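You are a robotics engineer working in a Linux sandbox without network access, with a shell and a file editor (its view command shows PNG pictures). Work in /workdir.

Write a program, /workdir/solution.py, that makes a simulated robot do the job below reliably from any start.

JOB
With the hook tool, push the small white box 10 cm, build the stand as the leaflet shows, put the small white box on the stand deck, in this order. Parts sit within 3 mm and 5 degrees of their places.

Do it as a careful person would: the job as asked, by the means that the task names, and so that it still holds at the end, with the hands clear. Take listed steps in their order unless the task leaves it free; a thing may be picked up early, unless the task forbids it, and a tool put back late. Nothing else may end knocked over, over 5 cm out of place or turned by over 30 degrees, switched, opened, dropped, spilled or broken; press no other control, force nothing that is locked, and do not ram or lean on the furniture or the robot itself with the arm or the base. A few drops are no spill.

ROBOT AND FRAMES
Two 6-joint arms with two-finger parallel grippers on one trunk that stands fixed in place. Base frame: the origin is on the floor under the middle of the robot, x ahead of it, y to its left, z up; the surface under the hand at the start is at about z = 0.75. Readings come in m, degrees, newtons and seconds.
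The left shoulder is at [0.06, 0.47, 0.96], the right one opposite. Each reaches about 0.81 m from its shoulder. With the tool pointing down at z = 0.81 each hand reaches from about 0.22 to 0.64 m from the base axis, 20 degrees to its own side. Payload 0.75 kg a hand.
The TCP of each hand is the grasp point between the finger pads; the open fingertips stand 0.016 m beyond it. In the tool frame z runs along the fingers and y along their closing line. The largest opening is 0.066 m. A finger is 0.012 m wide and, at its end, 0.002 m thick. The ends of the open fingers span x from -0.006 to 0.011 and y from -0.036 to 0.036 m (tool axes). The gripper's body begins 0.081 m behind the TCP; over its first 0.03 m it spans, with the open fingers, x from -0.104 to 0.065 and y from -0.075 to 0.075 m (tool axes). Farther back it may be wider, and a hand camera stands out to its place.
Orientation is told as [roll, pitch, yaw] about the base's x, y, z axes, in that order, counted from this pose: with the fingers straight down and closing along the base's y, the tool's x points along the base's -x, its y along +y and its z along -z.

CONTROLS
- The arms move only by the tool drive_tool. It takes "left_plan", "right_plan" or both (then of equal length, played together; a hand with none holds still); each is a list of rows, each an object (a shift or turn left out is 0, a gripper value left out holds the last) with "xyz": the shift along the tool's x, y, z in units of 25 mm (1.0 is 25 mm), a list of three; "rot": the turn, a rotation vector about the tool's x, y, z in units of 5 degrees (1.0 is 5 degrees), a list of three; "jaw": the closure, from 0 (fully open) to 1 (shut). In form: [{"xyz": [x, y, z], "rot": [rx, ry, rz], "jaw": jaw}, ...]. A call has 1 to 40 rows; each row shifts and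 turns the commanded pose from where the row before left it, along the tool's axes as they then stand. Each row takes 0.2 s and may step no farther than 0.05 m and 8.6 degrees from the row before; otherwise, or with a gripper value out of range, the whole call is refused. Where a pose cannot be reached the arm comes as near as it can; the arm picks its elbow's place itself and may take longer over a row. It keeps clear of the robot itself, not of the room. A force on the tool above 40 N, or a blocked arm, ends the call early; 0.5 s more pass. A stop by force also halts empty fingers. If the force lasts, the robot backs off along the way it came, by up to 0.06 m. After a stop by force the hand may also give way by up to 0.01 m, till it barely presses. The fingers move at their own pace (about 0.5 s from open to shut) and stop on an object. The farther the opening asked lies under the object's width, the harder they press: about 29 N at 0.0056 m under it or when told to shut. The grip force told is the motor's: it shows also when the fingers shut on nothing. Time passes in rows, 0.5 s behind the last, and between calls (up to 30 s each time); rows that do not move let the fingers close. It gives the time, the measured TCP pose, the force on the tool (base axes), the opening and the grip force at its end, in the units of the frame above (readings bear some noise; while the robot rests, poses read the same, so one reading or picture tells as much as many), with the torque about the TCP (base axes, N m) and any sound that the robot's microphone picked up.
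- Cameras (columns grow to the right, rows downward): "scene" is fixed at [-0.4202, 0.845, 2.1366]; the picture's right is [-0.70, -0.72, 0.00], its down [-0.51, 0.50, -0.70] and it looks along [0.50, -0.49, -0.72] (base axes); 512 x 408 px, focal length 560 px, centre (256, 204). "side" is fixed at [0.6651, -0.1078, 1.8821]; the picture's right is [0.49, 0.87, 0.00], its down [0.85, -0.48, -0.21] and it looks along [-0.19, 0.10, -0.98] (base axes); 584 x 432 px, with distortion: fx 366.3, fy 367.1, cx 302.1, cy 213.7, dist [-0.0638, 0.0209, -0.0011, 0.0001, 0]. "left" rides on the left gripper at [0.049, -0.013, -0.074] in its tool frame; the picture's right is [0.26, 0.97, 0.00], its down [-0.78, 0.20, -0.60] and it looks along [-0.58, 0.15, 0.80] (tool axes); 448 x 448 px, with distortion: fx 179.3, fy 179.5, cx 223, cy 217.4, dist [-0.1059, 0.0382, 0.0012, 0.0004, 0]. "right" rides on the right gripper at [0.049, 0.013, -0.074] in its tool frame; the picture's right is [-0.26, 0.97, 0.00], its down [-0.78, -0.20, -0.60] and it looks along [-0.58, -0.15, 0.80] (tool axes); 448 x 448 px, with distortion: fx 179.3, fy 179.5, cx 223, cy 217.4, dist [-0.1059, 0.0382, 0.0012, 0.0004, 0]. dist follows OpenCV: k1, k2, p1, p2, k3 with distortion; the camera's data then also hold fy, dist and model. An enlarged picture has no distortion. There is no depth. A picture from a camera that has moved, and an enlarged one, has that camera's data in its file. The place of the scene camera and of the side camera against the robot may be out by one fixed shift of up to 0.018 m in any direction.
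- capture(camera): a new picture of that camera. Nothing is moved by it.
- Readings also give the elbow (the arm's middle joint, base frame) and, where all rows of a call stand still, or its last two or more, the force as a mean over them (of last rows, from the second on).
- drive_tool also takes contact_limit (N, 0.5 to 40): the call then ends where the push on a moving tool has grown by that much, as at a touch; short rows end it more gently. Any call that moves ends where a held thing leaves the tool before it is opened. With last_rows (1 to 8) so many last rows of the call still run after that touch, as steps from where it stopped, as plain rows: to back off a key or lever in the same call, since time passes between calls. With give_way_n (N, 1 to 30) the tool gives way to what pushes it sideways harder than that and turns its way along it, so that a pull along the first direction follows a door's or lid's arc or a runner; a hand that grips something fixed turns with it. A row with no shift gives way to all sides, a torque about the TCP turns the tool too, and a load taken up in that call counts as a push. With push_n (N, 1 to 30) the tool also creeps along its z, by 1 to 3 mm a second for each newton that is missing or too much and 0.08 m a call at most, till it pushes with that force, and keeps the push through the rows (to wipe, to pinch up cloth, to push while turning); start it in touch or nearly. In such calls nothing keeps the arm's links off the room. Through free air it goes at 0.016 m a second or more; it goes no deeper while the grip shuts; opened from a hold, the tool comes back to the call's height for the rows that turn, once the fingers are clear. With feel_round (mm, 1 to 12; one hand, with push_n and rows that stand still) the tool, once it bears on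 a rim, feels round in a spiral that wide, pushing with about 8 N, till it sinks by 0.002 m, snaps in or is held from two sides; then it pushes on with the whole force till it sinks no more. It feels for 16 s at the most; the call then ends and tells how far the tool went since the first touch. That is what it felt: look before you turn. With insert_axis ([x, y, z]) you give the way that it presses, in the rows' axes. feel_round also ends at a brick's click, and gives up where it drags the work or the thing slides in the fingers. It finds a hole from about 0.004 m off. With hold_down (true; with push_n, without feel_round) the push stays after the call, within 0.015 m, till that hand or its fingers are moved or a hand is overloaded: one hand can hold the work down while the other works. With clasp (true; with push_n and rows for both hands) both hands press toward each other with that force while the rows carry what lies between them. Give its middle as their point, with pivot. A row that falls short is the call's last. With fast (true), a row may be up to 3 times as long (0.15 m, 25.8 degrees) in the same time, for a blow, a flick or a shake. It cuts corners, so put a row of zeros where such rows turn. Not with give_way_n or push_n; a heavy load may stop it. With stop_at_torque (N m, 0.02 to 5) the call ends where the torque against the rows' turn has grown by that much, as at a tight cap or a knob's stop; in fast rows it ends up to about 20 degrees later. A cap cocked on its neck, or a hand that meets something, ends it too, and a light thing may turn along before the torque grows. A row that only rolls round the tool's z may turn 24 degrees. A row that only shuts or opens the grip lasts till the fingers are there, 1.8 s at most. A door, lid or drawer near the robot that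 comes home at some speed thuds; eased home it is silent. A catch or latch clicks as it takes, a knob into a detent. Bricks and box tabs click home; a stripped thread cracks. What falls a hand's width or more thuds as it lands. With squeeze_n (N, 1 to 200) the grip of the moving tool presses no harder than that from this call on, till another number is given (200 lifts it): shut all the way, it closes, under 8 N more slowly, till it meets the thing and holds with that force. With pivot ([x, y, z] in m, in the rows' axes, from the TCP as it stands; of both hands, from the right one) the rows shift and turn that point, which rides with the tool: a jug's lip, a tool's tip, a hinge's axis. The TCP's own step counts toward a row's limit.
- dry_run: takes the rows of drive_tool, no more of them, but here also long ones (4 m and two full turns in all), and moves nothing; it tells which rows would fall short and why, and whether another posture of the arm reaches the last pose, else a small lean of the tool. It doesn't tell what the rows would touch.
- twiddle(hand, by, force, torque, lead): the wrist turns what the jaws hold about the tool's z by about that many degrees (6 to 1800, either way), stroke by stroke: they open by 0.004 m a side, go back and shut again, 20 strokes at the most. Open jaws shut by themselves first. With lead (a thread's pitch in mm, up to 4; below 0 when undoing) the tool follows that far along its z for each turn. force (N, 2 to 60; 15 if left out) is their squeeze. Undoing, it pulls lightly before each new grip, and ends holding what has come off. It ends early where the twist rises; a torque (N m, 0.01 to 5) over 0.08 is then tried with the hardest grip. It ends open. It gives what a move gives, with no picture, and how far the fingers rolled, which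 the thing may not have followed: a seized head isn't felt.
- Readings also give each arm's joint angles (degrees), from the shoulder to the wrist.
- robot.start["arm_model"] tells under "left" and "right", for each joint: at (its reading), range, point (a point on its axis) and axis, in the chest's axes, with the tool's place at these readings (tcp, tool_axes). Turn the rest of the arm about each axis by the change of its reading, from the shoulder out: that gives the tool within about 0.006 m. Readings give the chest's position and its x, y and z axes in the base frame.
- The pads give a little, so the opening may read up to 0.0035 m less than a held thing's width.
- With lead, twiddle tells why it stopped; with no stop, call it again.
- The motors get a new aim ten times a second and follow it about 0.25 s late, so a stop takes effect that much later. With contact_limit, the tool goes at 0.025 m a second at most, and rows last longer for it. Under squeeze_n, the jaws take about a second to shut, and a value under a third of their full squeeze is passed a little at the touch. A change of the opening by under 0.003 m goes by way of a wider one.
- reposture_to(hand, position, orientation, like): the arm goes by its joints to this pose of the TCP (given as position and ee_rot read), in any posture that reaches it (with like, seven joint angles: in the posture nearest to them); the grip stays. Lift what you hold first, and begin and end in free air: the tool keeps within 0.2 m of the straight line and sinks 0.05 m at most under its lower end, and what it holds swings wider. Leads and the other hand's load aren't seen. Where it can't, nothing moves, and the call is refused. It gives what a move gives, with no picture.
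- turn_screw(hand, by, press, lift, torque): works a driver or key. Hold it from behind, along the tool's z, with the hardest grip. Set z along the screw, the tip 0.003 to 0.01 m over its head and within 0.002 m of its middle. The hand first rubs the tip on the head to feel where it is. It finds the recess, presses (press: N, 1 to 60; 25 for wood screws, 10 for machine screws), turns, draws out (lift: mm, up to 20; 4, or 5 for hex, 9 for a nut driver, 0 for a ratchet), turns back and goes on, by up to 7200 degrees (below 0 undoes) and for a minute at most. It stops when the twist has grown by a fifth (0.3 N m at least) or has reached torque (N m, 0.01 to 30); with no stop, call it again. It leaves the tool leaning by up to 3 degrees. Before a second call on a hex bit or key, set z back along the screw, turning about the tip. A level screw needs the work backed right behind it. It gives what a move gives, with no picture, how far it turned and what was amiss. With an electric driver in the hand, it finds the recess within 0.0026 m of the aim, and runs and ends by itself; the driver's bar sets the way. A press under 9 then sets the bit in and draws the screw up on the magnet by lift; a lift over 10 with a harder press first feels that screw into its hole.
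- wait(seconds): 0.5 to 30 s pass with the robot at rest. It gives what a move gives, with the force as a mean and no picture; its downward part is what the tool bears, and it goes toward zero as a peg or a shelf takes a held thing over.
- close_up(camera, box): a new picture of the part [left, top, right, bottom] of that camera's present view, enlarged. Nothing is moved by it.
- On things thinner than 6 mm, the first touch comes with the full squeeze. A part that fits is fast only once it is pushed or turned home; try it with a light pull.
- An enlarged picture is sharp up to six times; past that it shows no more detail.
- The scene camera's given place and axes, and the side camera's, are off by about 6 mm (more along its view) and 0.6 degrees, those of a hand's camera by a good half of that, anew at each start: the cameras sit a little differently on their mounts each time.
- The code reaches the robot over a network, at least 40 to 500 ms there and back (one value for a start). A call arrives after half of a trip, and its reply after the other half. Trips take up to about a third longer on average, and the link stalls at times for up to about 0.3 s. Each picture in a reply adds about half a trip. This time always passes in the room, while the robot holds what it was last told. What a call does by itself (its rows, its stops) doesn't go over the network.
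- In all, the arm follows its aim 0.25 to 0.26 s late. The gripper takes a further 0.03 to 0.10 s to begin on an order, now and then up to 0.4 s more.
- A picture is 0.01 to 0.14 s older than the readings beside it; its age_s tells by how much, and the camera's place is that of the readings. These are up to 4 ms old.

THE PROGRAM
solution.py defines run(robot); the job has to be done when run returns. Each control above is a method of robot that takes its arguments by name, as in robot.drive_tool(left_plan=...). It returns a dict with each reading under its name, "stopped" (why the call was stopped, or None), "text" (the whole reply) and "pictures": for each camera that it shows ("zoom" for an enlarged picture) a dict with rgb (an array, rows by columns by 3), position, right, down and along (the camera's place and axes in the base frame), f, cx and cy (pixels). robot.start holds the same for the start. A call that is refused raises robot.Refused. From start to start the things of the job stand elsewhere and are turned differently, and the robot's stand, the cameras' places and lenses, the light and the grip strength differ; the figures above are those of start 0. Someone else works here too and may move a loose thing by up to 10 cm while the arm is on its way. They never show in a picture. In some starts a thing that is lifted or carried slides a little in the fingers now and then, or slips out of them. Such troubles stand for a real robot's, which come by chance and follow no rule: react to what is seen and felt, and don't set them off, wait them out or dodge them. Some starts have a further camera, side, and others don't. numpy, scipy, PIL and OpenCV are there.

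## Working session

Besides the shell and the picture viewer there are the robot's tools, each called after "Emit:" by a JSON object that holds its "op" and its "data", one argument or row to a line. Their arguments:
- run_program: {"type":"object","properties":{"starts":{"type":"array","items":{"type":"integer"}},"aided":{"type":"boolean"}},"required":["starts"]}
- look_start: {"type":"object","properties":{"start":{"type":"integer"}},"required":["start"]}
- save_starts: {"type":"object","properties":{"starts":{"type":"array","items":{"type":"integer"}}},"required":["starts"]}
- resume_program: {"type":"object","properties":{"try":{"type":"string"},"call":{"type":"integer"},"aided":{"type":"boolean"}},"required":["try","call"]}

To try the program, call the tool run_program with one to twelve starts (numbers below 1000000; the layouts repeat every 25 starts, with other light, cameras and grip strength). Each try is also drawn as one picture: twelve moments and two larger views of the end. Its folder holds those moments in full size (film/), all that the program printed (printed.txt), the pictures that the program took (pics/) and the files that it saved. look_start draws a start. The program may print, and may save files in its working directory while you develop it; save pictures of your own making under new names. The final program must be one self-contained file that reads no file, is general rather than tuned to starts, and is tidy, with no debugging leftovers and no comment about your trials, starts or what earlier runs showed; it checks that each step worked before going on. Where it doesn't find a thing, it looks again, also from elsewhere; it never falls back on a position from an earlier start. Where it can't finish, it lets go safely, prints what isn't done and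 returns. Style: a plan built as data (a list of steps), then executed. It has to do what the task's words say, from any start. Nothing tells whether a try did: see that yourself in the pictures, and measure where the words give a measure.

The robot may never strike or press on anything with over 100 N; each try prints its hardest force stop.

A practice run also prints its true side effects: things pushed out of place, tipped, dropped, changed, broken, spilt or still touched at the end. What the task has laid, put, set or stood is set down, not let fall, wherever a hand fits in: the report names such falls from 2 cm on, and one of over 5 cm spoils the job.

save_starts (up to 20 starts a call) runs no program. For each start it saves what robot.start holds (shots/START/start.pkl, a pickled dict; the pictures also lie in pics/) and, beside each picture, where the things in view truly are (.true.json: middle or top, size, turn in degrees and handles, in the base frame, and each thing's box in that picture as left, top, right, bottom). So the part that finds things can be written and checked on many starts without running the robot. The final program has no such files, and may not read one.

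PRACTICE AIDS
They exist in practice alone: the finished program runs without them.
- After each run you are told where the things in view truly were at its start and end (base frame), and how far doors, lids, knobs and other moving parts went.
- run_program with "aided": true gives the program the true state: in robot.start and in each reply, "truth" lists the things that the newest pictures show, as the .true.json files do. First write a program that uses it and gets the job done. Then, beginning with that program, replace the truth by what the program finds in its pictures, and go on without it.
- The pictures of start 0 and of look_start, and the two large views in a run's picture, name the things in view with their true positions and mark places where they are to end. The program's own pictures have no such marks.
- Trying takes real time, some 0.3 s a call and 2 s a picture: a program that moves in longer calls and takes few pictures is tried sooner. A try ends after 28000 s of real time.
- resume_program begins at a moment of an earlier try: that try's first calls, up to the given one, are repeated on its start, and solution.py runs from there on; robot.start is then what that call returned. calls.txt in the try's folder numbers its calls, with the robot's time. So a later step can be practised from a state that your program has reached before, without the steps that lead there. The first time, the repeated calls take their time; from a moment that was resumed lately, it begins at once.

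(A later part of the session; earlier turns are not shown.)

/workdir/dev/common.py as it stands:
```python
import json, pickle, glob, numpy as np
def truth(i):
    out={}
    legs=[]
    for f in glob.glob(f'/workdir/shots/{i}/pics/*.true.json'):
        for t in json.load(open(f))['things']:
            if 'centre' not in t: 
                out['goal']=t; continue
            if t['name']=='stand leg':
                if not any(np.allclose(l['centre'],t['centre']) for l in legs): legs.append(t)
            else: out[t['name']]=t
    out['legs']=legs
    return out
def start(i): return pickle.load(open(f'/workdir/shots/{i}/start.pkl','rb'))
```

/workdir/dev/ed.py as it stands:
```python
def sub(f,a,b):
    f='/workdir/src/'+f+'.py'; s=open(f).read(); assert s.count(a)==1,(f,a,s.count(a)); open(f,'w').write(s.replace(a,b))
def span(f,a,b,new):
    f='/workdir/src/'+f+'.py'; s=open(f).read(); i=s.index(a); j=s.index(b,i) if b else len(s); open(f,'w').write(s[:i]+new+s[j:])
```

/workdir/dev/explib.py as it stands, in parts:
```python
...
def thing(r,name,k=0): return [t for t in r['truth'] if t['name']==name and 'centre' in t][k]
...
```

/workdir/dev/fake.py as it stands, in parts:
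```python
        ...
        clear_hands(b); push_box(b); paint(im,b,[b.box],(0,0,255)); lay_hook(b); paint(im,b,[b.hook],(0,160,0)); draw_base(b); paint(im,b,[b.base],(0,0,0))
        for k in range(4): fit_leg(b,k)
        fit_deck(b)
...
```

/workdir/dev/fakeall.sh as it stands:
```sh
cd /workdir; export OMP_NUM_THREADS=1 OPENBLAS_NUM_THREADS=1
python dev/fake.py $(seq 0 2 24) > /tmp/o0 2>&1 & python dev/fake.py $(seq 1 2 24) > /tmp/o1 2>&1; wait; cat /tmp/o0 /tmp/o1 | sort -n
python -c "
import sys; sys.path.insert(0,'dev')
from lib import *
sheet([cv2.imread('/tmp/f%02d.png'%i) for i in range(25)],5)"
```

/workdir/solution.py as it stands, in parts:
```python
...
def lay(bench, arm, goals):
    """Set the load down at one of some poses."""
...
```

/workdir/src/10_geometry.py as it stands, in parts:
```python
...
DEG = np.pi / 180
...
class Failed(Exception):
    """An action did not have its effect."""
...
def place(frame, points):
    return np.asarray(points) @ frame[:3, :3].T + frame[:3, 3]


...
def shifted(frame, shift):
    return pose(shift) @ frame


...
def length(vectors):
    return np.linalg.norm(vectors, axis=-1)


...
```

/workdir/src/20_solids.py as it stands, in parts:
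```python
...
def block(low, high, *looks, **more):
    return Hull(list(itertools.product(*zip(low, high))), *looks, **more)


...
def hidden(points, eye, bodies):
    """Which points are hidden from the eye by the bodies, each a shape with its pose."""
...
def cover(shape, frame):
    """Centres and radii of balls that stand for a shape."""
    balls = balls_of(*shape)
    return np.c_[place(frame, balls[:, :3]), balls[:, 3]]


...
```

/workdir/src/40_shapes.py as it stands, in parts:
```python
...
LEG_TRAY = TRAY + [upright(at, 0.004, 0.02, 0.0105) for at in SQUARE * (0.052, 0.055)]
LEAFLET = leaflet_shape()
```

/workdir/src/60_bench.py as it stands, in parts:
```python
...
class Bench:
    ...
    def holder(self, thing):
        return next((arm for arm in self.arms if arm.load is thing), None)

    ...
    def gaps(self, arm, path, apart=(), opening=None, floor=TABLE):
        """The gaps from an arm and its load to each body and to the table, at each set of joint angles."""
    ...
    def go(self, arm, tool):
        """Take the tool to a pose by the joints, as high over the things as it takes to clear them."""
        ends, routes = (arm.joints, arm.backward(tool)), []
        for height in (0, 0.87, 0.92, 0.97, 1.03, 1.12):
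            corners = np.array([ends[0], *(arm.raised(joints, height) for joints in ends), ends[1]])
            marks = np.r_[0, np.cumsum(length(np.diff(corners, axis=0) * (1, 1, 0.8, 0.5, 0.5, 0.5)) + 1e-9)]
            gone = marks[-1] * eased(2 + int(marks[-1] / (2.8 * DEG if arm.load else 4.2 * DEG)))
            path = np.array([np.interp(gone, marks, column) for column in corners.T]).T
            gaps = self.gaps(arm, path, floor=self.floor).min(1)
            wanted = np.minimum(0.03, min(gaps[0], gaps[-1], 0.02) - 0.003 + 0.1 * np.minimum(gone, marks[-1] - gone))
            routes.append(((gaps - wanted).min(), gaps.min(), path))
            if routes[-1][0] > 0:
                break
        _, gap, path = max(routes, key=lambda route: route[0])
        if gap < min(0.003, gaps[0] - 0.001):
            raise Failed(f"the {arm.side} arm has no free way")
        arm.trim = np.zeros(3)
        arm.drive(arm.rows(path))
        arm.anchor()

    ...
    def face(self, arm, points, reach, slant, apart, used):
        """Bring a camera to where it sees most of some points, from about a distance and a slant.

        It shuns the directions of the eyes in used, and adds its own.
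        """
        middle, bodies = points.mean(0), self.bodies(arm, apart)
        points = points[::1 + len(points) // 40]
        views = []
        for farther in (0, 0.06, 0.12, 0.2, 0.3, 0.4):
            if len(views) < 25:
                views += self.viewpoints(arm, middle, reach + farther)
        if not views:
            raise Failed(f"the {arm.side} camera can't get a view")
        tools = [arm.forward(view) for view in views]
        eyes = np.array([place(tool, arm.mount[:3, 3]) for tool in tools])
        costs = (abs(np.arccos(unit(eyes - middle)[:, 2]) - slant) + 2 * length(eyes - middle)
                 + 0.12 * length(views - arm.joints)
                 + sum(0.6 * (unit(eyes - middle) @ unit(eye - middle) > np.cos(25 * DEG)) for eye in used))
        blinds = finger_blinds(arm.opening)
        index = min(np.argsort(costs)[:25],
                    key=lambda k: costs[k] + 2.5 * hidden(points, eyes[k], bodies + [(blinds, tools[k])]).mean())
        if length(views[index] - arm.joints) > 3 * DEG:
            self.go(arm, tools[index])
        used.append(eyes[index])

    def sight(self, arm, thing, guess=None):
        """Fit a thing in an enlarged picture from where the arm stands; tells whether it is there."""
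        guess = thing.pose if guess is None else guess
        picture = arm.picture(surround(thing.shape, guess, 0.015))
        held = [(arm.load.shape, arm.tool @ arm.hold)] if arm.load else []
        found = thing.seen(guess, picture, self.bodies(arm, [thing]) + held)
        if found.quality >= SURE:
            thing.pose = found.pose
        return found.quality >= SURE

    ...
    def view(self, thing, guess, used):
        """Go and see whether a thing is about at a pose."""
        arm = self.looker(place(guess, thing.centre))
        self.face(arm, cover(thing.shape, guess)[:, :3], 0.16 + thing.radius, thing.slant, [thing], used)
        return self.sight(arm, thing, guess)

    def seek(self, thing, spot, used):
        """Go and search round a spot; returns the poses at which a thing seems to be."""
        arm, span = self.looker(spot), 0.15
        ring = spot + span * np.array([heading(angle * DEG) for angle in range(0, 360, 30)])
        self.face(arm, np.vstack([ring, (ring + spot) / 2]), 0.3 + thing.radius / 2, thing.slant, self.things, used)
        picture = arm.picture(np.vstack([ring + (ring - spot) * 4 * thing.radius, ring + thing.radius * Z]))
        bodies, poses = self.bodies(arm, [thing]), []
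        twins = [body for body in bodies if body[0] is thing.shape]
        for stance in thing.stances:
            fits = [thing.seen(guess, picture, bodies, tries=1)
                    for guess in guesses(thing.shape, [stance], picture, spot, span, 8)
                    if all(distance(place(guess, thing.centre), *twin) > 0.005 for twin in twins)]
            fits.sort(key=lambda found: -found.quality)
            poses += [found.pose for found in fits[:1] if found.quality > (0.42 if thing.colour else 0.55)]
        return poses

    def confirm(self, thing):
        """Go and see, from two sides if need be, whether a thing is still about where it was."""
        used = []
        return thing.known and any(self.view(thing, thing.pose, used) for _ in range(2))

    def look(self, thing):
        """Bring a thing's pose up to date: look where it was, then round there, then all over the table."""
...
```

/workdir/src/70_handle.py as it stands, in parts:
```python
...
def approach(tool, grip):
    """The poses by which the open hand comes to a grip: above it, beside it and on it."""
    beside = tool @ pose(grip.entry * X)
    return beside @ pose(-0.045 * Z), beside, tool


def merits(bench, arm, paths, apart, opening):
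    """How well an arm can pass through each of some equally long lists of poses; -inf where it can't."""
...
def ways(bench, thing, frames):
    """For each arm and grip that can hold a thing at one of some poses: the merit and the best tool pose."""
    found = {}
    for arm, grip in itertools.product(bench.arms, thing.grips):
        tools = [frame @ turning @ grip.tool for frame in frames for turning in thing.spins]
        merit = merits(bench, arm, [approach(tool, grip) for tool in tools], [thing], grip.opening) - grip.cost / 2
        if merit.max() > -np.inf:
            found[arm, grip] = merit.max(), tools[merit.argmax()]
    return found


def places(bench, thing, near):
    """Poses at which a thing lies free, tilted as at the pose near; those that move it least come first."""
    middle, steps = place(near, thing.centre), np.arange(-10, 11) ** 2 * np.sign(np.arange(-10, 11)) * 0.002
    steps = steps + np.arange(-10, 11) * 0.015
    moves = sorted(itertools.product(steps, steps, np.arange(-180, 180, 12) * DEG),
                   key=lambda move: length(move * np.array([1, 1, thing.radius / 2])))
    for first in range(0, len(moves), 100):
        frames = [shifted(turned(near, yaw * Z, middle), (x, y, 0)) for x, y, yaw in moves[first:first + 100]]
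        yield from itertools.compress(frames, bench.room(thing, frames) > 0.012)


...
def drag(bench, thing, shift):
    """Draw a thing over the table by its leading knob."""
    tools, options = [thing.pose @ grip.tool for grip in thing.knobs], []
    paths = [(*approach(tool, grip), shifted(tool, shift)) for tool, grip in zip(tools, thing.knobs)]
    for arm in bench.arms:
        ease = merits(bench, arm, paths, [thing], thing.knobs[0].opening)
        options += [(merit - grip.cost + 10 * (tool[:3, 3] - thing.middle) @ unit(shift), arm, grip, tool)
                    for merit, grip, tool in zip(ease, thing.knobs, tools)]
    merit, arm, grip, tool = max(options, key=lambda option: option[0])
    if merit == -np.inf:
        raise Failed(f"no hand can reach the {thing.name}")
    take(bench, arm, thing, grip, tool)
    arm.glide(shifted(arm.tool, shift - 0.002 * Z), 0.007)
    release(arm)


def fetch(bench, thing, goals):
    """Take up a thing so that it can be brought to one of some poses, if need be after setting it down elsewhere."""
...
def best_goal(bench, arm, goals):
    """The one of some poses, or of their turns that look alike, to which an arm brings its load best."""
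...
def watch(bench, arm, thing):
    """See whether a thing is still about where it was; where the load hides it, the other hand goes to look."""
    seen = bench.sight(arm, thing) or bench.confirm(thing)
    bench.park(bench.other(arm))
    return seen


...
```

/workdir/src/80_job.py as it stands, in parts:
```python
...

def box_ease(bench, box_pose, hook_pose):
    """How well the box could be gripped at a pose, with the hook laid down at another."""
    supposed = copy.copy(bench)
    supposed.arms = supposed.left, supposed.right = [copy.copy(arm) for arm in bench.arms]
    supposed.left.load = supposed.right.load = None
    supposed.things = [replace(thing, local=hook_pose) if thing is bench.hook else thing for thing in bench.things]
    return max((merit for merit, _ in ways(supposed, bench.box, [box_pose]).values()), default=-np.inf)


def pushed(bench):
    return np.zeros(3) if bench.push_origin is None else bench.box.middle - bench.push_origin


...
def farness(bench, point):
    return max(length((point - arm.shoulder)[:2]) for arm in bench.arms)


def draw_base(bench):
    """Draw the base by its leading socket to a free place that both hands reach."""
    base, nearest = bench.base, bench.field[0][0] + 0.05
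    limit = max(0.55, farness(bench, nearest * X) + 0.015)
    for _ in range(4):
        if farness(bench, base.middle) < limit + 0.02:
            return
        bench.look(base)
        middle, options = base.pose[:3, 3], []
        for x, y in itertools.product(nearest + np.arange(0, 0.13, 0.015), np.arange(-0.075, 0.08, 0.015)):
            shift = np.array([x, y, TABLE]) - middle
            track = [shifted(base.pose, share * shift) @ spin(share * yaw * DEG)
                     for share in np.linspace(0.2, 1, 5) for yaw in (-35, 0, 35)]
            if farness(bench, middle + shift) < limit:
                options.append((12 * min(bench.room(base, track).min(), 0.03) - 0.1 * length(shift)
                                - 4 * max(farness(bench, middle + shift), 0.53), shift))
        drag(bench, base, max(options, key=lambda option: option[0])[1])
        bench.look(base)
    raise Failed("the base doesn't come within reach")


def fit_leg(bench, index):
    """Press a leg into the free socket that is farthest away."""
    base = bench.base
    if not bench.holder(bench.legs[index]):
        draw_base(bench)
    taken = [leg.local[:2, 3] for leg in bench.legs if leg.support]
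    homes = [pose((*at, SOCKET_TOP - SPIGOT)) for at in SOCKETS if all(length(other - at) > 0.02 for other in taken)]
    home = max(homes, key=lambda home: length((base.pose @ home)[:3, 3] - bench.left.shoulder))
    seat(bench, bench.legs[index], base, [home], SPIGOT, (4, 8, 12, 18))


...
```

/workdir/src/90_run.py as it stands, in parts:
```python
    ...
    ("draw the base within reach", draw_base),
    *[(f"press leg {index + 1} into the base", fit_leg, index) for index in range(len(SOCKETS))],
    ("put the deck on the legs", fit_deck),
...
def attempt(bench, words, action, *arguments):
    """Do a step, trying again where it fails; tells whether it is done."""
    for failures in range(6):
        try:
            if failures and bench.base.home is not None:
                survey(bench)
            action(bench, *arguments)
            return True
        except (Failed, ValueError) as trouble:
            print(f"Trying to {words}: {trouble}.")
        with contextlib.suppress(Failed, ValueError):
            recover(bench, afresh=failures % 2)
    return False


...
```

```bash
cd /workdir && python - <<'EOF'
import sys; sys.path.insert(0,'dev')
from ed import *
span('80_job','def box_ease','def pushed(','''def box_ease(bench, box_pose, hook_pose):
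    return ease(bench, bench.box, box_pose, bench.hook, local=hook_pose)


''')
sub('70_handle','def places','''def ease(bench, thing, frame, other, **changes):
    """How well a thing could be gripped at a pose, with the hands empty and another thing changed."""
    supposed = copy.copy(bench)
    supposed.arms = supposed.left, supposed.right = [copy.copy(arm) for arm in bench.arms]
    supposed.left.load = supposed.right.load = None
    supposed.things = [replace(other, **changes) if each is other else each for each in bench.things]
    return max((merit for merit, _ in ways(supposed, thing, [frame]).values()), default=-np.inf)


def places''')
sub('70_handle','''        ease = merits(bench, arm, paths, [thing], thing.knobs[0].opening)''','''        reach = merits(bench, arm, paths, [thing], thing.knobs[0].opening)''')
sub('70_handle','zip(ease, thing.knobs','zip(reach, thing.knobs')
sub('70_handle','''        merit = merits(bench, arm, [approach(tool, grip) for tool in tools], [thing], grip.opening) - grip.cost / 2
''','''        paths = [(shifted(tool, 0.03 * Z), *approach(tool, grip)) for tool in tools]
        merit = merits(bench, arm, paths, [thing], grip.opening) - grip.cost / 2
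''')
sub('80_job','def fit_leg','''def make_room(bench):
    """Move the posts aside that would be hard to grip beside the finished stand."""
    base = bench.base
    for post in bench.posts.values():
        enough = ease(bench, post, post.pose, base) - 0.2
        if bench.holder(post) or ease(bench, post, post.pose, base, shape=STAND) < enough:
            spots = (frame for frame in places(bench, post, post.home) if (frame - base.pose)[1, 3] < -0.17)
            spot = max(itertools.islice(spots, 0, 600, 31), key=lambda frame: ease(bench, post, frame, base, shape=STAND))
            arm = fetch(bench, post, [spot])
            lay(bench, arm, best_goal(bench, arm, [spot]))
            bench.look(post)
            post.home = post.pose


def fit_leg''')
sub('80_job','''                                - 4 * max(farness(bench, middle + shift), 0.53), shift))''','''                                + 1.5 * min(0.2, *(length(post.middle - middle - shift) for post in bench.posts.values()))
                                - 4 * max(farness(bench, middle + shift), 0.53), shift))''')
sub('40_shapes','LEAFLET = ','STAND = [block((-0.086, -0.062, 0), (0.086, 0.062, 0.155))]\nLEAFLET = ')
span('60_bench','    def go(','        ends,','''    def route(self, arm, tool):
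        """A path of the joints to a pose, as high over the things as it takes to clear them; None if there is none."""
''')
span('60_bench','        if gap < min(0.003','        arm.trim','''        return path if gap > min(0.003, gaps[0] - 0.001) else None

    def go(self, arm, tool):
        path = self.route(arm, tool)
        if path is None:
            raise Failed(f"the {arm.side} arm has no free way")
''')
sub('60_bench','''and adds its own.
''','''and adds its own. Tells whether there is such a place.
''')
sub('60_bench','''            raise Failed(f"the {arm.side} camera can't get a view")''','''            return False''')
span('60_bench','        index = min(np.argsort','    def sight','''        ranked = sorted(np.argsort(costs)[:25],
                        key=lambda k: costs[k] + 2.5 * hidden(points, eyes[k], bodies + [(blinds, tools[k])]).mean())
        for index in ranked:
            if self.route(arm, tools[index]) is not None:
                if length(views[index] - arm.joints) > 3 * DEG:
                    self.go(arm, tools[index])
                used.append(eyes[index])
                return True
        return False

''')
sub('60_bench','''        self.face(arm, cover(thing.shape, guess)[:, :3], 0.16 + thing.radius, thing.slant, [thing], used)
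        return self.sight(arm, thing, guess)''','''        return (self.face(arm, cover(thing.shape, guess)[:, :3], 0.16 + thing.radius, thing.slant, [thing], used)
                and self.sight(arm, thing, guess))''')
sub('60_bench','''        self.face(arm, np.vstack([ring, (ring + spot) / 2]), 0.3 + thing.radius / 2, thing.slant, self.things, used)
''','''        if not self.face(arm, np.vstack([ring, (ring + spot) / 2]), 0.3 + thing.radius / 2, thing.slant, self.things, used):
            return []
''')
sub('60_bench','''        return thing.known and any(self.view(thing, thing.pose, used) for _ in range(2))''','''        return thing.known and (any(self.sight(arm, thing) for arm in self.arms if arm.load)
                                or any(self.view(thing, thing.pose, used) for _ in range(2)))''')
sub('60_bench','''"""Go and see, from two sides if need be, whether a thing is still about where it was."""''','''"""See whether a thing is still about where it was: past a load, else from one or two sides."""''')
sub('70_handle','seen = bench.sight(arm, thing) or bench.confirm(thing)','seen = bench.confirm(thing)')
sub('90_run','''    *[(f"press leg''','''    ("make room round the base", make_room),
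    *[(f"press leg''')
EOF
sed -i "s/        for k in range(4): fit_leg/        make_room(b); paint(im,b,b.posts.values(),(255,0,255))\n        for k in range(4): fit_leg/" dev/fake.py
time bash dev/fakeall.sh 2>&1 | sed 's/leg:l[01][^ ]* //g' | cut -c1-260
```

```text
0 17s rows 1759 hook:l36/15>14 base:l96/18>27 deck:r7/21>25 red :r0/30>25 gree:r1/21>33 blue:r0/26>27 box:l0/33>30
1 37s rows 1977 hook:l36/17>16 base:r144/24>25 gree:r1/25>28 deck:r7/30>34 red :r0/27>23 gree:r1/28>33 blue:r0/32>33 box:l0/24>35
2 44s rows 2110 hook:l46/15>2 base:r18/27>25 gree:r1/20>24 deck:r7/32>34 red :r0/26>25 gree:r1/24>33 blue:r0/25>25 box:l0/20>25 hook:l47/7>6
3 16s rows 1792 hook:l51/5>5 base:r54/20>27 deck:r25/31>26 red :r0/25>17 gree:r1/21>38 blue:r1/25>36 box:l0/11>27
4 24s rows 2028 hook:l46/8>16 base:l111/24>24 deck:r25/24>29 red :r0/30>23 gree:l0/36>27 blue:r0/20>30 box:l0/9>35 hook:l12/22>7
5 28s rows 1927 hook:l41/7>9 base:l45/23>28 deck:r7/24>38 red :r0/25>26 gree:r0/24>25 blue:r0/24>28 box:l0/20>34 hook:l13/7>13
6 24s rows 1908 hook:l35/18>16 base:l111/29>19 deck:r7/30>28 red :r0/28>25 gree:r0/25>27 blue:r0/29>22 box:l1/7>23 hook:l18/12>16
7 41s rows 2101 hook:l46/13>16 base:l3/20>19 gree:r1/20>24 deck:r7/28>29 red :r0/29>27 gree:r0/26>26 blue:r0/35>23 box:l0/14>26 hook:l8/11>19
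8 27s rows 2013 hook:l26/22>6 base:r135/24>21 deck:r7/31>29 red :r0/24>24 gree:r0/29>27 blue:r0/25>27 box:l0/8>21 hook:l23/5>21
9 33s rows 1945 hook:l40/5>18 base:l123/25>24 deck:r22/30>37 red :r0/26>21 gree:r1/22>31 blue:r0/26>32 box:l0/8>34 hook:l36/10>8
10 33s rows 2007 hook:l41/6>5 base:r204/21>25 deck:r7/33>39 red :r0/26>23 gree:r0/35>24 blue:r0/27>26 box:l0/14>33 hook:l41/5>6
11 21s rows 1884 hook:l36/13>13 base:l0/24>22 deck:r7/25>33 red :r0/26>26 gree:r0/27>23 blue:r0/26>25 box:l1/32>27
12 38s rows 1769 hook:l41/12>8 base:r207/24>27 blue:r4/35>16 deck:r22/32>37 red :r0/27>24 gree:r0/26>24 FAILED no hand can reach the blue post @['fit_post', 'seat', 'fetch']
13 28s rows 1878 hook:l36/14>10 base:l99/24>21 deck:r22/23>36 red :r0/29>20 gree:r1/25>34 blue:r0/19>32 box:l0/8>35 hook:l18/14>16
14 40s rows 2073 hook:l41/13>8 base:r60/23>28 gree:r1/25>27 deck:r22/27>30 red :r0/31>28 gree:r1/27>33 blue:r1/15>37 box:l0/10>40 hook:l8/9>12
15 50s rows 2193 hook:l46/5>9 base:l42/25>28 gree:r1/24>25 blue:r1/17>25 deck:r22/28>36 red :r0/28>25 gree:r1/25>35 blue:r1/25>25 box:l0/10>38 hook:l17/23>15
16 31s rows 1806 hook:l37/15>15 base:l45/28>26 deck:r22/26>37 red :r0/25>24 gree:r0/27>29 blue:r0/13>31 box:l0/22>39
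17 29s rows 1943 hook:l46/16>1 base:l84/26>16 deck:r7/16>30 red :r0/28>25 gree:r0/26>25 blue:r0/28>22 box:l1/12>24 hook:l13/3>22
18 32s rows 1907 hook:l37/18>28 base:l180/28>26 deck:r7/26>34 red :r1/24>36 gree:r0/26>20 blue:r0/24>24 box:l0/17>32 hook:l12/28>17
19 24s rows 1911 hook:l36/16>4 base:l183/26>26 deck:r7/23>31 red :r0/27>26 gree:r0/31>24 blue:r0/25>23 box:l0/10>28 hook:l18/7>19
20 16s rows 1940 hook:l40/7>15 base:l99/19>22 deck:r22/24>36 red :r0/29>20 gree:r1/25>34 blue:r0/18>31 box:l0/15>34 hook:l36/10>4
21 22s rows 1976 hook:l46/7>4 base:l84/24>19 deck:r24/8>31 red :r0/25>27 gree:r1/25>39 blue:r1/25>31 box:l0/23>30 hook:l13/3>20
22 21s rows 1894 hook:l47/9>4 base:l45/21>24 deck:r22/10>42 red :r0/24>26 gree:r1/25>33 blue:r0/31>29 box:l0/18>34 hook:l3/12>16
23 21s rows 1864 hook:l36/12>2 base:l180/25>27 deck:r22/30>38 red :r0/25>25 gree:r0/26>27 blue:r0/29>30 box:l0/21>33 hook:l13/2>11
24 18s rows 2068 hook:l41/14>5 base:r54/27>23 deck:r22/29>25 red :r0/26>29 gree:r0/33>24 blue:r1/23>32 box:l0/13>34 hook:l8/7>13
real	6m7.909s
user	11m13.316s
sys	0m0.583s
```

View /tmp/a.png

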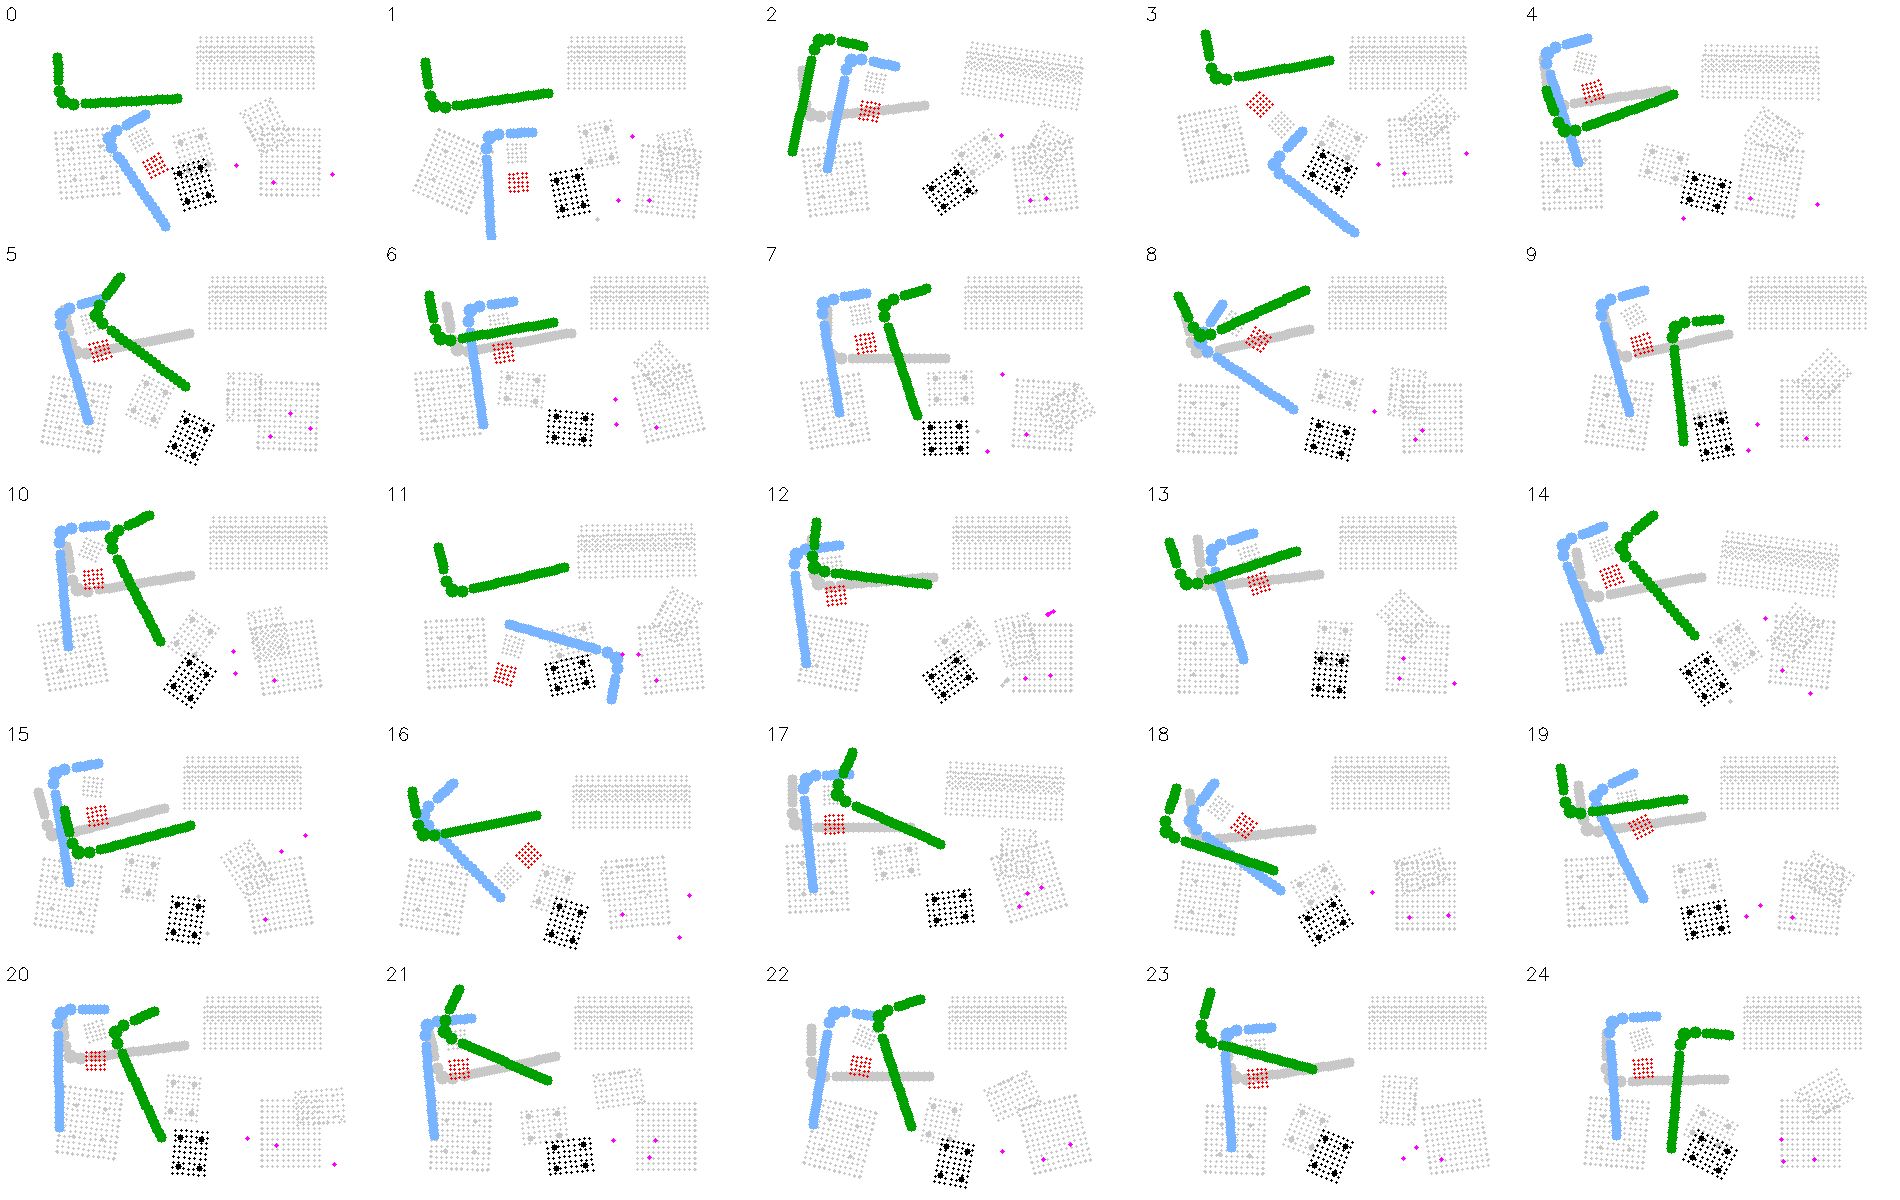

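```bash
cd /workdir && wc -l src/* dev/*.py && cat src/10_geometry* src/20_solids*
```

```text
   119 src/10_geometry.py
   217 src/20_solids.py
   118 src/30_pictures.py
    77 src/40_shapes.py
    59 src/45_seek.py
   230 src/50_arm.py
   134 src/55_things.py
   204 src/60_bench.py
    66 src/65_calibrate.py
   292 src/70_handle.py
   214 src/80_job.py
    60 src/90_run.py
     4 dev/build.py
    28 dev/cal1.py
    19 dev/cal2.py
    33 dev/cal3.py
    39 dev/cal4.py
    14 dev/common.py
    12 dev/d1.py
     9 dev/d2.py
     4 dev/ed.py
    74 dev/explib.py
    30 dev/f2.py
    13 dev/f3.py
    58 dev/fake.py
    15 dev/fric.py
    25 dev/full.py
    11 dev/jlog.py
    10 dev/l1.py
    26 dev/l2.py
    89 dev/lib.py
    20 dev/m1.py
    25 dev/m2.py
    15 dev/mont.py
    62 dev/old_seek.py
    11 dev/runlog.py
    24 dev/s1.py
     6 dev/t.py
     8 dev/t2.py
    42 dev/tail.py
   134 dev/v0.py
    23 dev/x1.py
    33 dev/x2.py
    17 dev/x3.py
    24 dev/x4.py
    17 dev/x5.py
     7 dev/x6.py
    27 dev/x7.py
    28 dev/xc.py
  2826 total
"""Push the white box with the hook, build the stand of the leaflet and put the box on it.

Things are found by fitting solid models to the pictures of the hand cameras. The same pictures
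calibrate the arms, so all poses below are true ones in the base frame, as 4 x 4 matrices.
"""
import contextlib
import copy
import functools
import itertools
import re
from dataclasses import dataclass, replace

import cv2
import numpy as np
from scipy.spatial.transform import Rotation

DEG = np.pi / 180
TABLE = 0.75
X, Y, Z = np.eye(3)


class Failed(Exception):
    """An action did not have its effect."""


# ---------------------------------------------------------------- geometry

def pose(position=(0, 0, 0), axes=None):
    frame = np.eye(4)
    frame[:3, 3] = position
    if axes is not None:
        frame[:3, :3] = axes
    return frame


def turn(vector):
    """The rotation matrix of a rotation vector."""
    return cv2.Rodrigues(np.array(vector, float))[0]


def turn_vector(axes):
    return Rotation.from_matrix(axes[:3, :3]).as_rotvec()


def inverse(frame):
    return pose(-frame[:3, :3].T @ frame[:3, 3], frame[:3, :3].T)


def place(frame, points):
    return np.asarray(points) @ frame[:3, :3].T + frame[:3, 3]


def twist(six):
    return pose(six[:3], turn(six[3:]))


def untwist(frame):
    return np.r_[frame[:3, 3], turn_vector(frame)]


def flat(x, y, yaw=0.0, z=TABLE):
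    return pose((x, y, z), turn(yaw * Z))


def spin(angle):
    return pose(axes=turn(angle * Z))


def shifted(frame, shift):
    return pose(shift) @ frame


def turned(frame, vector, pivot):
    return pose(pivot, turn(vector)) @ pose(-np.asarray(pivot)) @ frame


def between(a, b, share):
    axes = turn(share * turn_vector(b[:3, :3] @ a[:3, :3].T)) @ a[:3, :3]
    return pose(a[:3, 3] + share * (b[:3, 3] - a[:3, 3]), axes)


def length(vectors):
    return np.linalg.norm(vectors, axis=-1)


def unit(vectors):
    return vectors / np.maximum(length(vectors), 1e-12)[..., None]


def bearing(vector):
    return np.arctan2(vector[1], vector[0])


def heading(angle):
    return np.array([np.cos(angle), np.sin(angle), 0.0])


def wrap(angle, period=2 * np.pi):
    return (angle + period / 2) % period - period / 2


def angle_between(a, b):
    return np.arccos(np.clip(unit(a) @ unit(b), -1, 1))


def swing(a, b):
    """The smallest rotation vector that takes direction a to direction b."""
    return unit(np.cross(a, b) + 1e-10 * X) * angle_between(a, b)


def solve(residuals, start, scales):
    """Robust least squares with a unit prior on each unknown; one step for each outlier scale."""
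    x = np.array(start, float)
    for scale in scales:
        r, weight = residuals(x)
        slope = np.array([residuals(x + 1e-4 * d)[0] - r for d in np.eye(len(x))]).T / 1e-4
        weighted = slope.T * (weight / (1 + (r / scale) ** 2) ** 2)
        x = x - np.linalg.solve(weighted @ slope + np.eye(len(x)), weighted @ r + x)
    return x


# ---------------------------------------------------------------- solids
# A shape is a list of solids. A solid tells its outline as seen from an eye, which rays it stops
# and how far points are from it. An outline is an array with a row for each sample: point,
# tangent, outward direction and contrast. A contrast weighs the log colour inside against that
# outside; EITHER stands for any change of colour.

LIGHT = (1 / 3, 1 / 3, 1 / 3)
DARK = (-1 / 3, -1 / 3, -1 / 3)
EITHER = (0, 0, 0)
YELLOW = (0.6, 0.4, -1)
NOT_YELLOW = (-0.6, -0.4, 1)
HUES = {"red": (1, -1.1, 0.1), "green": (-0.8, 1, -0.2), "blue": (-0.7, -0.3, 1)}


def samples(points, *columns):
    return np.hstack([points] + [np.broadcast_to(column, points.shape) for column in columns])


def line(a, b, outward, contrast):
    count = int(np.clip(length(b - a) / 0.0015, 2, 30))
    return samples(a + np.outer((np.arange(count) + 0.5) / count, b - a), unit(b - a), outward, contrast)


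def circle(centre, axes, radius, contrast):
    angles = np.arange(24) * 15 * DEG
    outward = np.outer(np.cos(angles), axes[:, 0]) + np.outer(np.sin(angles), axes[:, 1])
    return samples(centre + radius * outward, np.cross(axes[:, 2], outward), outward, contrast)


class Hull:
    """A convex solid with six faces. Edges no higher than floor are left out of its outline."""

    def __init__(self, corners, contrast=None, creases=None, floor=-1.0):
        self.corners = np.array(corners, float)
        self.contrasts = (None, contrast, creases)
        index = np.arange(8).reshape(2, 2, 2)
        faces = [index.take(side, axis).ravel() for axis in range(3) for side in (0, 1)]
        quads = self.corners[np.array(faces)]
        normals = unit(np.cross(quads[:, 3] - quads[:, 0], quads[:, 2] - quads[:, 1]))
        outward = ((quads.mean(1) - self.corners.mean(0)) * normals).sum(1)
        self.normals = normals * np.sign(outward)[:, None]
        self.offsets = (quads.mean(1) * self.normals).sum(1)
        self.edges = []
        for i, j in itertools.combinations(range(6), 2):
            ends = self.corners[np.intersect1d(faces[i], faces[j])]
            if len(ends) and ends[:, 2].max() > floor:
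                self.edges.append((i, j, ends))

    def outline(self, eye):
        seen = (self.normals @ eye > self.offsets).astype(int)
        return [line(*ends, self.normals[i] + self.normals[j], self.contrasts[seen[i] + seen[j]])
                for i, j, ends in self.edges if self.contrasts[seen[i] + seen[j]]]

    def stops(self, points, rays):
        rate = rays @ self.normals.T + 1e-12
        share = (self.offsets - 3e-4 - points @ self.normals.T) / rate
        return np.where(rate < 0, share, 0).max(1) < np.where(rate > 0, share, 1).min(1)

    def distance(self, points):
        beyond = points @ self.normals.T - self.offsets
        return length(np.maximum(beyond, 0)) + np.minimum(beyond.max(-1), 0)

    def balls(self):
        low, high = self.corners.min(0) + 0.003, self.corners.max(0) - 0.003
        steps = [np.linspace(a, b, 2 + int((b - a) / 0.02)) for a, b in zip(low, high)]
        return list(itertools.product(*steps, [0.003]))


def block(low, high, *looks, **more):
    return Hull(list(itertools.product(*zip(low, high))), *looks, **more)


class Rod:
    """A cylinder from a to b, with the contrasts of its sides and of its rims at a and b."""

    def __init__(self, a, b, radius, sides=None, rim_a=None, rim_b=None):
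        self.a, self.b, self.radius = np.array(a, float), np.array(b, float), radius
        self.axes, self.span = turn(swing(Z, self.b - self.a)), length(self.b - self.a)
        self.sides, self.rims = sides, ((self.a, rim_a), (self.b, rim_b))

    def outline(self, eye):
        lines = [circle(end, self.axes, self.radius, rim) for end, rim in self.rims if rim]
        toward = ((eye - self.a) @ self.axes)[:2]
        if self.sides and length(toward) > 1.5 * self.radius:
            for sign in (-1, 1):
                out = self.axes @ heading(bearing(toward) + sign * np.arccos(self.radius / length(toward)))
                lines.append(line(self.a + self.radius * out, self.b + self.radius * out, out, self.sides))
        return lines

    def stops(self, points, rays):
        points, rays = (points - self.a) @ self.axes, rays @ self.axes + 1e-12
        rate = (rays[:, :2] ** 2).sum(1)
        nearest = -(points[:, :2] * rays[:, :2]).sum(1) / rate
        excess = ((points[:, :2] ** 2).sum(1) - (self.radius - 2e-4) ** 2) / rate
        half = np.sqrt(np.maximum(nearest ** 2 - excess, 0))
        ends = np.array([-points[:, 2], self.span - points[:, 2]]) / rays[:, 2]
        return np.maximum(nearest - half, ends.min(0)).clip(1e-3) < np.minimum(nearest + half, ends.max(0)).clip(max=1)

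    def distance(self, points):
        points = (points - self.a) @ self.axes
        beyond = np.stack([length(points[..., :2]) - self.radius,
                           abs(points[..., 2] - self.span / 2) - self.span / 2], -1)
        return length(np.maximum(beyond, 0)) + np.minimum(beyond.max(-1), 0)

    def balls(self):
        inset = min(self.radius, self.span / 2) * self.axes[:, 2]
        centres = np.linspace(self.a + inset, self.b - inset, 1 + int(self.span / self.radius))
        return [(*centre, self.radius) for centre in centres]


def upright(at, low, high, radius, *looks, **more):
    return Rod((*at, low), (*at, high), radius, *looks, **more)


class Ball:
    def __init__(self, centre, radius, contrast=None):
        self.centre, self.radius, self.contrast = np.array(centre, float), radius, contrast

    def outline(self, eye):
        toward = eye - self.centre
        sine = min(self.radius / length(toward), 1)
        rim = (self.centre + sine ** 2 * toward, turn(swing(Z, toward)), self.radius * np.sqrt(1 - sine ** 2))
        return [circle(*rim, self.contrast)] if self.contrast else []

    def stops(self, points, rays):
        share = (((self.centre - points) * rays).sum(1) / (rays ** 2).sum(1)).clip(0, 1)
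        return self.distance(points + share[:, None] * rays) < -2e-4

    def distance(self, points):
        return length(points - self.centre) - self.radius

    def balls(self):
        return [(*self.centre, self.radius)]


class Balls:
    """Many balls, each a row of centre and radius, that are only in the way."""

    def __init__(self, rows):
        self.rows = rows

    def stops(self, points, rays):
        share = (((self.rows[:, None, :3] - points) * rays).sum(2) / (rays ** 2).sum(1)).clip(0, 1)
        return (length(points + share[..., None] * rays - self.rows[:, None, :3]) < self.rows[:, 3:]).any(0)

    def distance(self, points):
        return (length(points[..., None, :] - self.rows[:, :3]) - self.rows[:, 3]).min(-1)

    def balls(self):
        return self.rows


class Print:
    """A polygon printed on a solid."""

    def __init__(self, corners, contrast):
        self.corners = np.array(corners, float)
        self.lines = [line(a, b, (a + b) / 2 - self.corners.mean(0), contrast)
                      for a, b in zip(self.corners, np.roll(self.corners, 1, 0))]

    def outline(self, eye):
        return self.lines

    def stops(self, points, rays):
        return np.zeros(len(points), bool)

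    def distance(self, points):
        return np.full(points.shape[:-1], np.inf)

    def balls(self):
        return []


def hidden(points, eye, bodies):
    """Which points are hidden from the eye by the bodies, each a shape with its pose."""
    result = np.zeros(len(points), bool)
    for shape, frame in bodies:
        local = place(inverse(frame), points)
        rays = place(inverse(frame), eye) - local
        for solid in shape:
            result |= solid.stops(local, rays)
    return result


def distance(points, shape, frame):
    local = place(inverse(frame), points)
    return np.min([solid.distance(local) for solid in shape], 0)


@functools.lru_cache(64)
def balls_of(*solids):
    return np.array([ball for solid in solids for ball in solid.balls()])


def cover(shape, frame):
    """Centres and radii of balls that stand for a shape."""
    balls = balls_of(*shape)
    return np.c_[place(frame, balls[:, :3]), balls[:, 3]]


def gaps_to(balls, bodies):
    """The gap from each set of balls to each body, as far as it is under 5 cm."""
    gaps = np.full((len(bodies), *balls.shape[:-1]), 0.05)
    for row, body in zip(gaps, bodies):
        own = cover(*body)
        middle = own[:, :3].mean(0)
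        near = length(balls[..., :3] - middle) - balls[..., 3] < (length(own[:, :3] - middle) + own[:, 3]).max() + 0.05
        row[near] = np.minimum(0.05, distance(balls[near][:, :3], *body) - balls[near][:, 3])
    return gaps.min(-1).T


def surround(shape, frame, margin):
    """Points round a shape, a margin away from it."""
    balls = cover(shape, frame)
    return np.vstack([balls[:, :3] + np.outer(balls[:, 3] + margin, way) for way in (X, Y, -X, -Y)])
```

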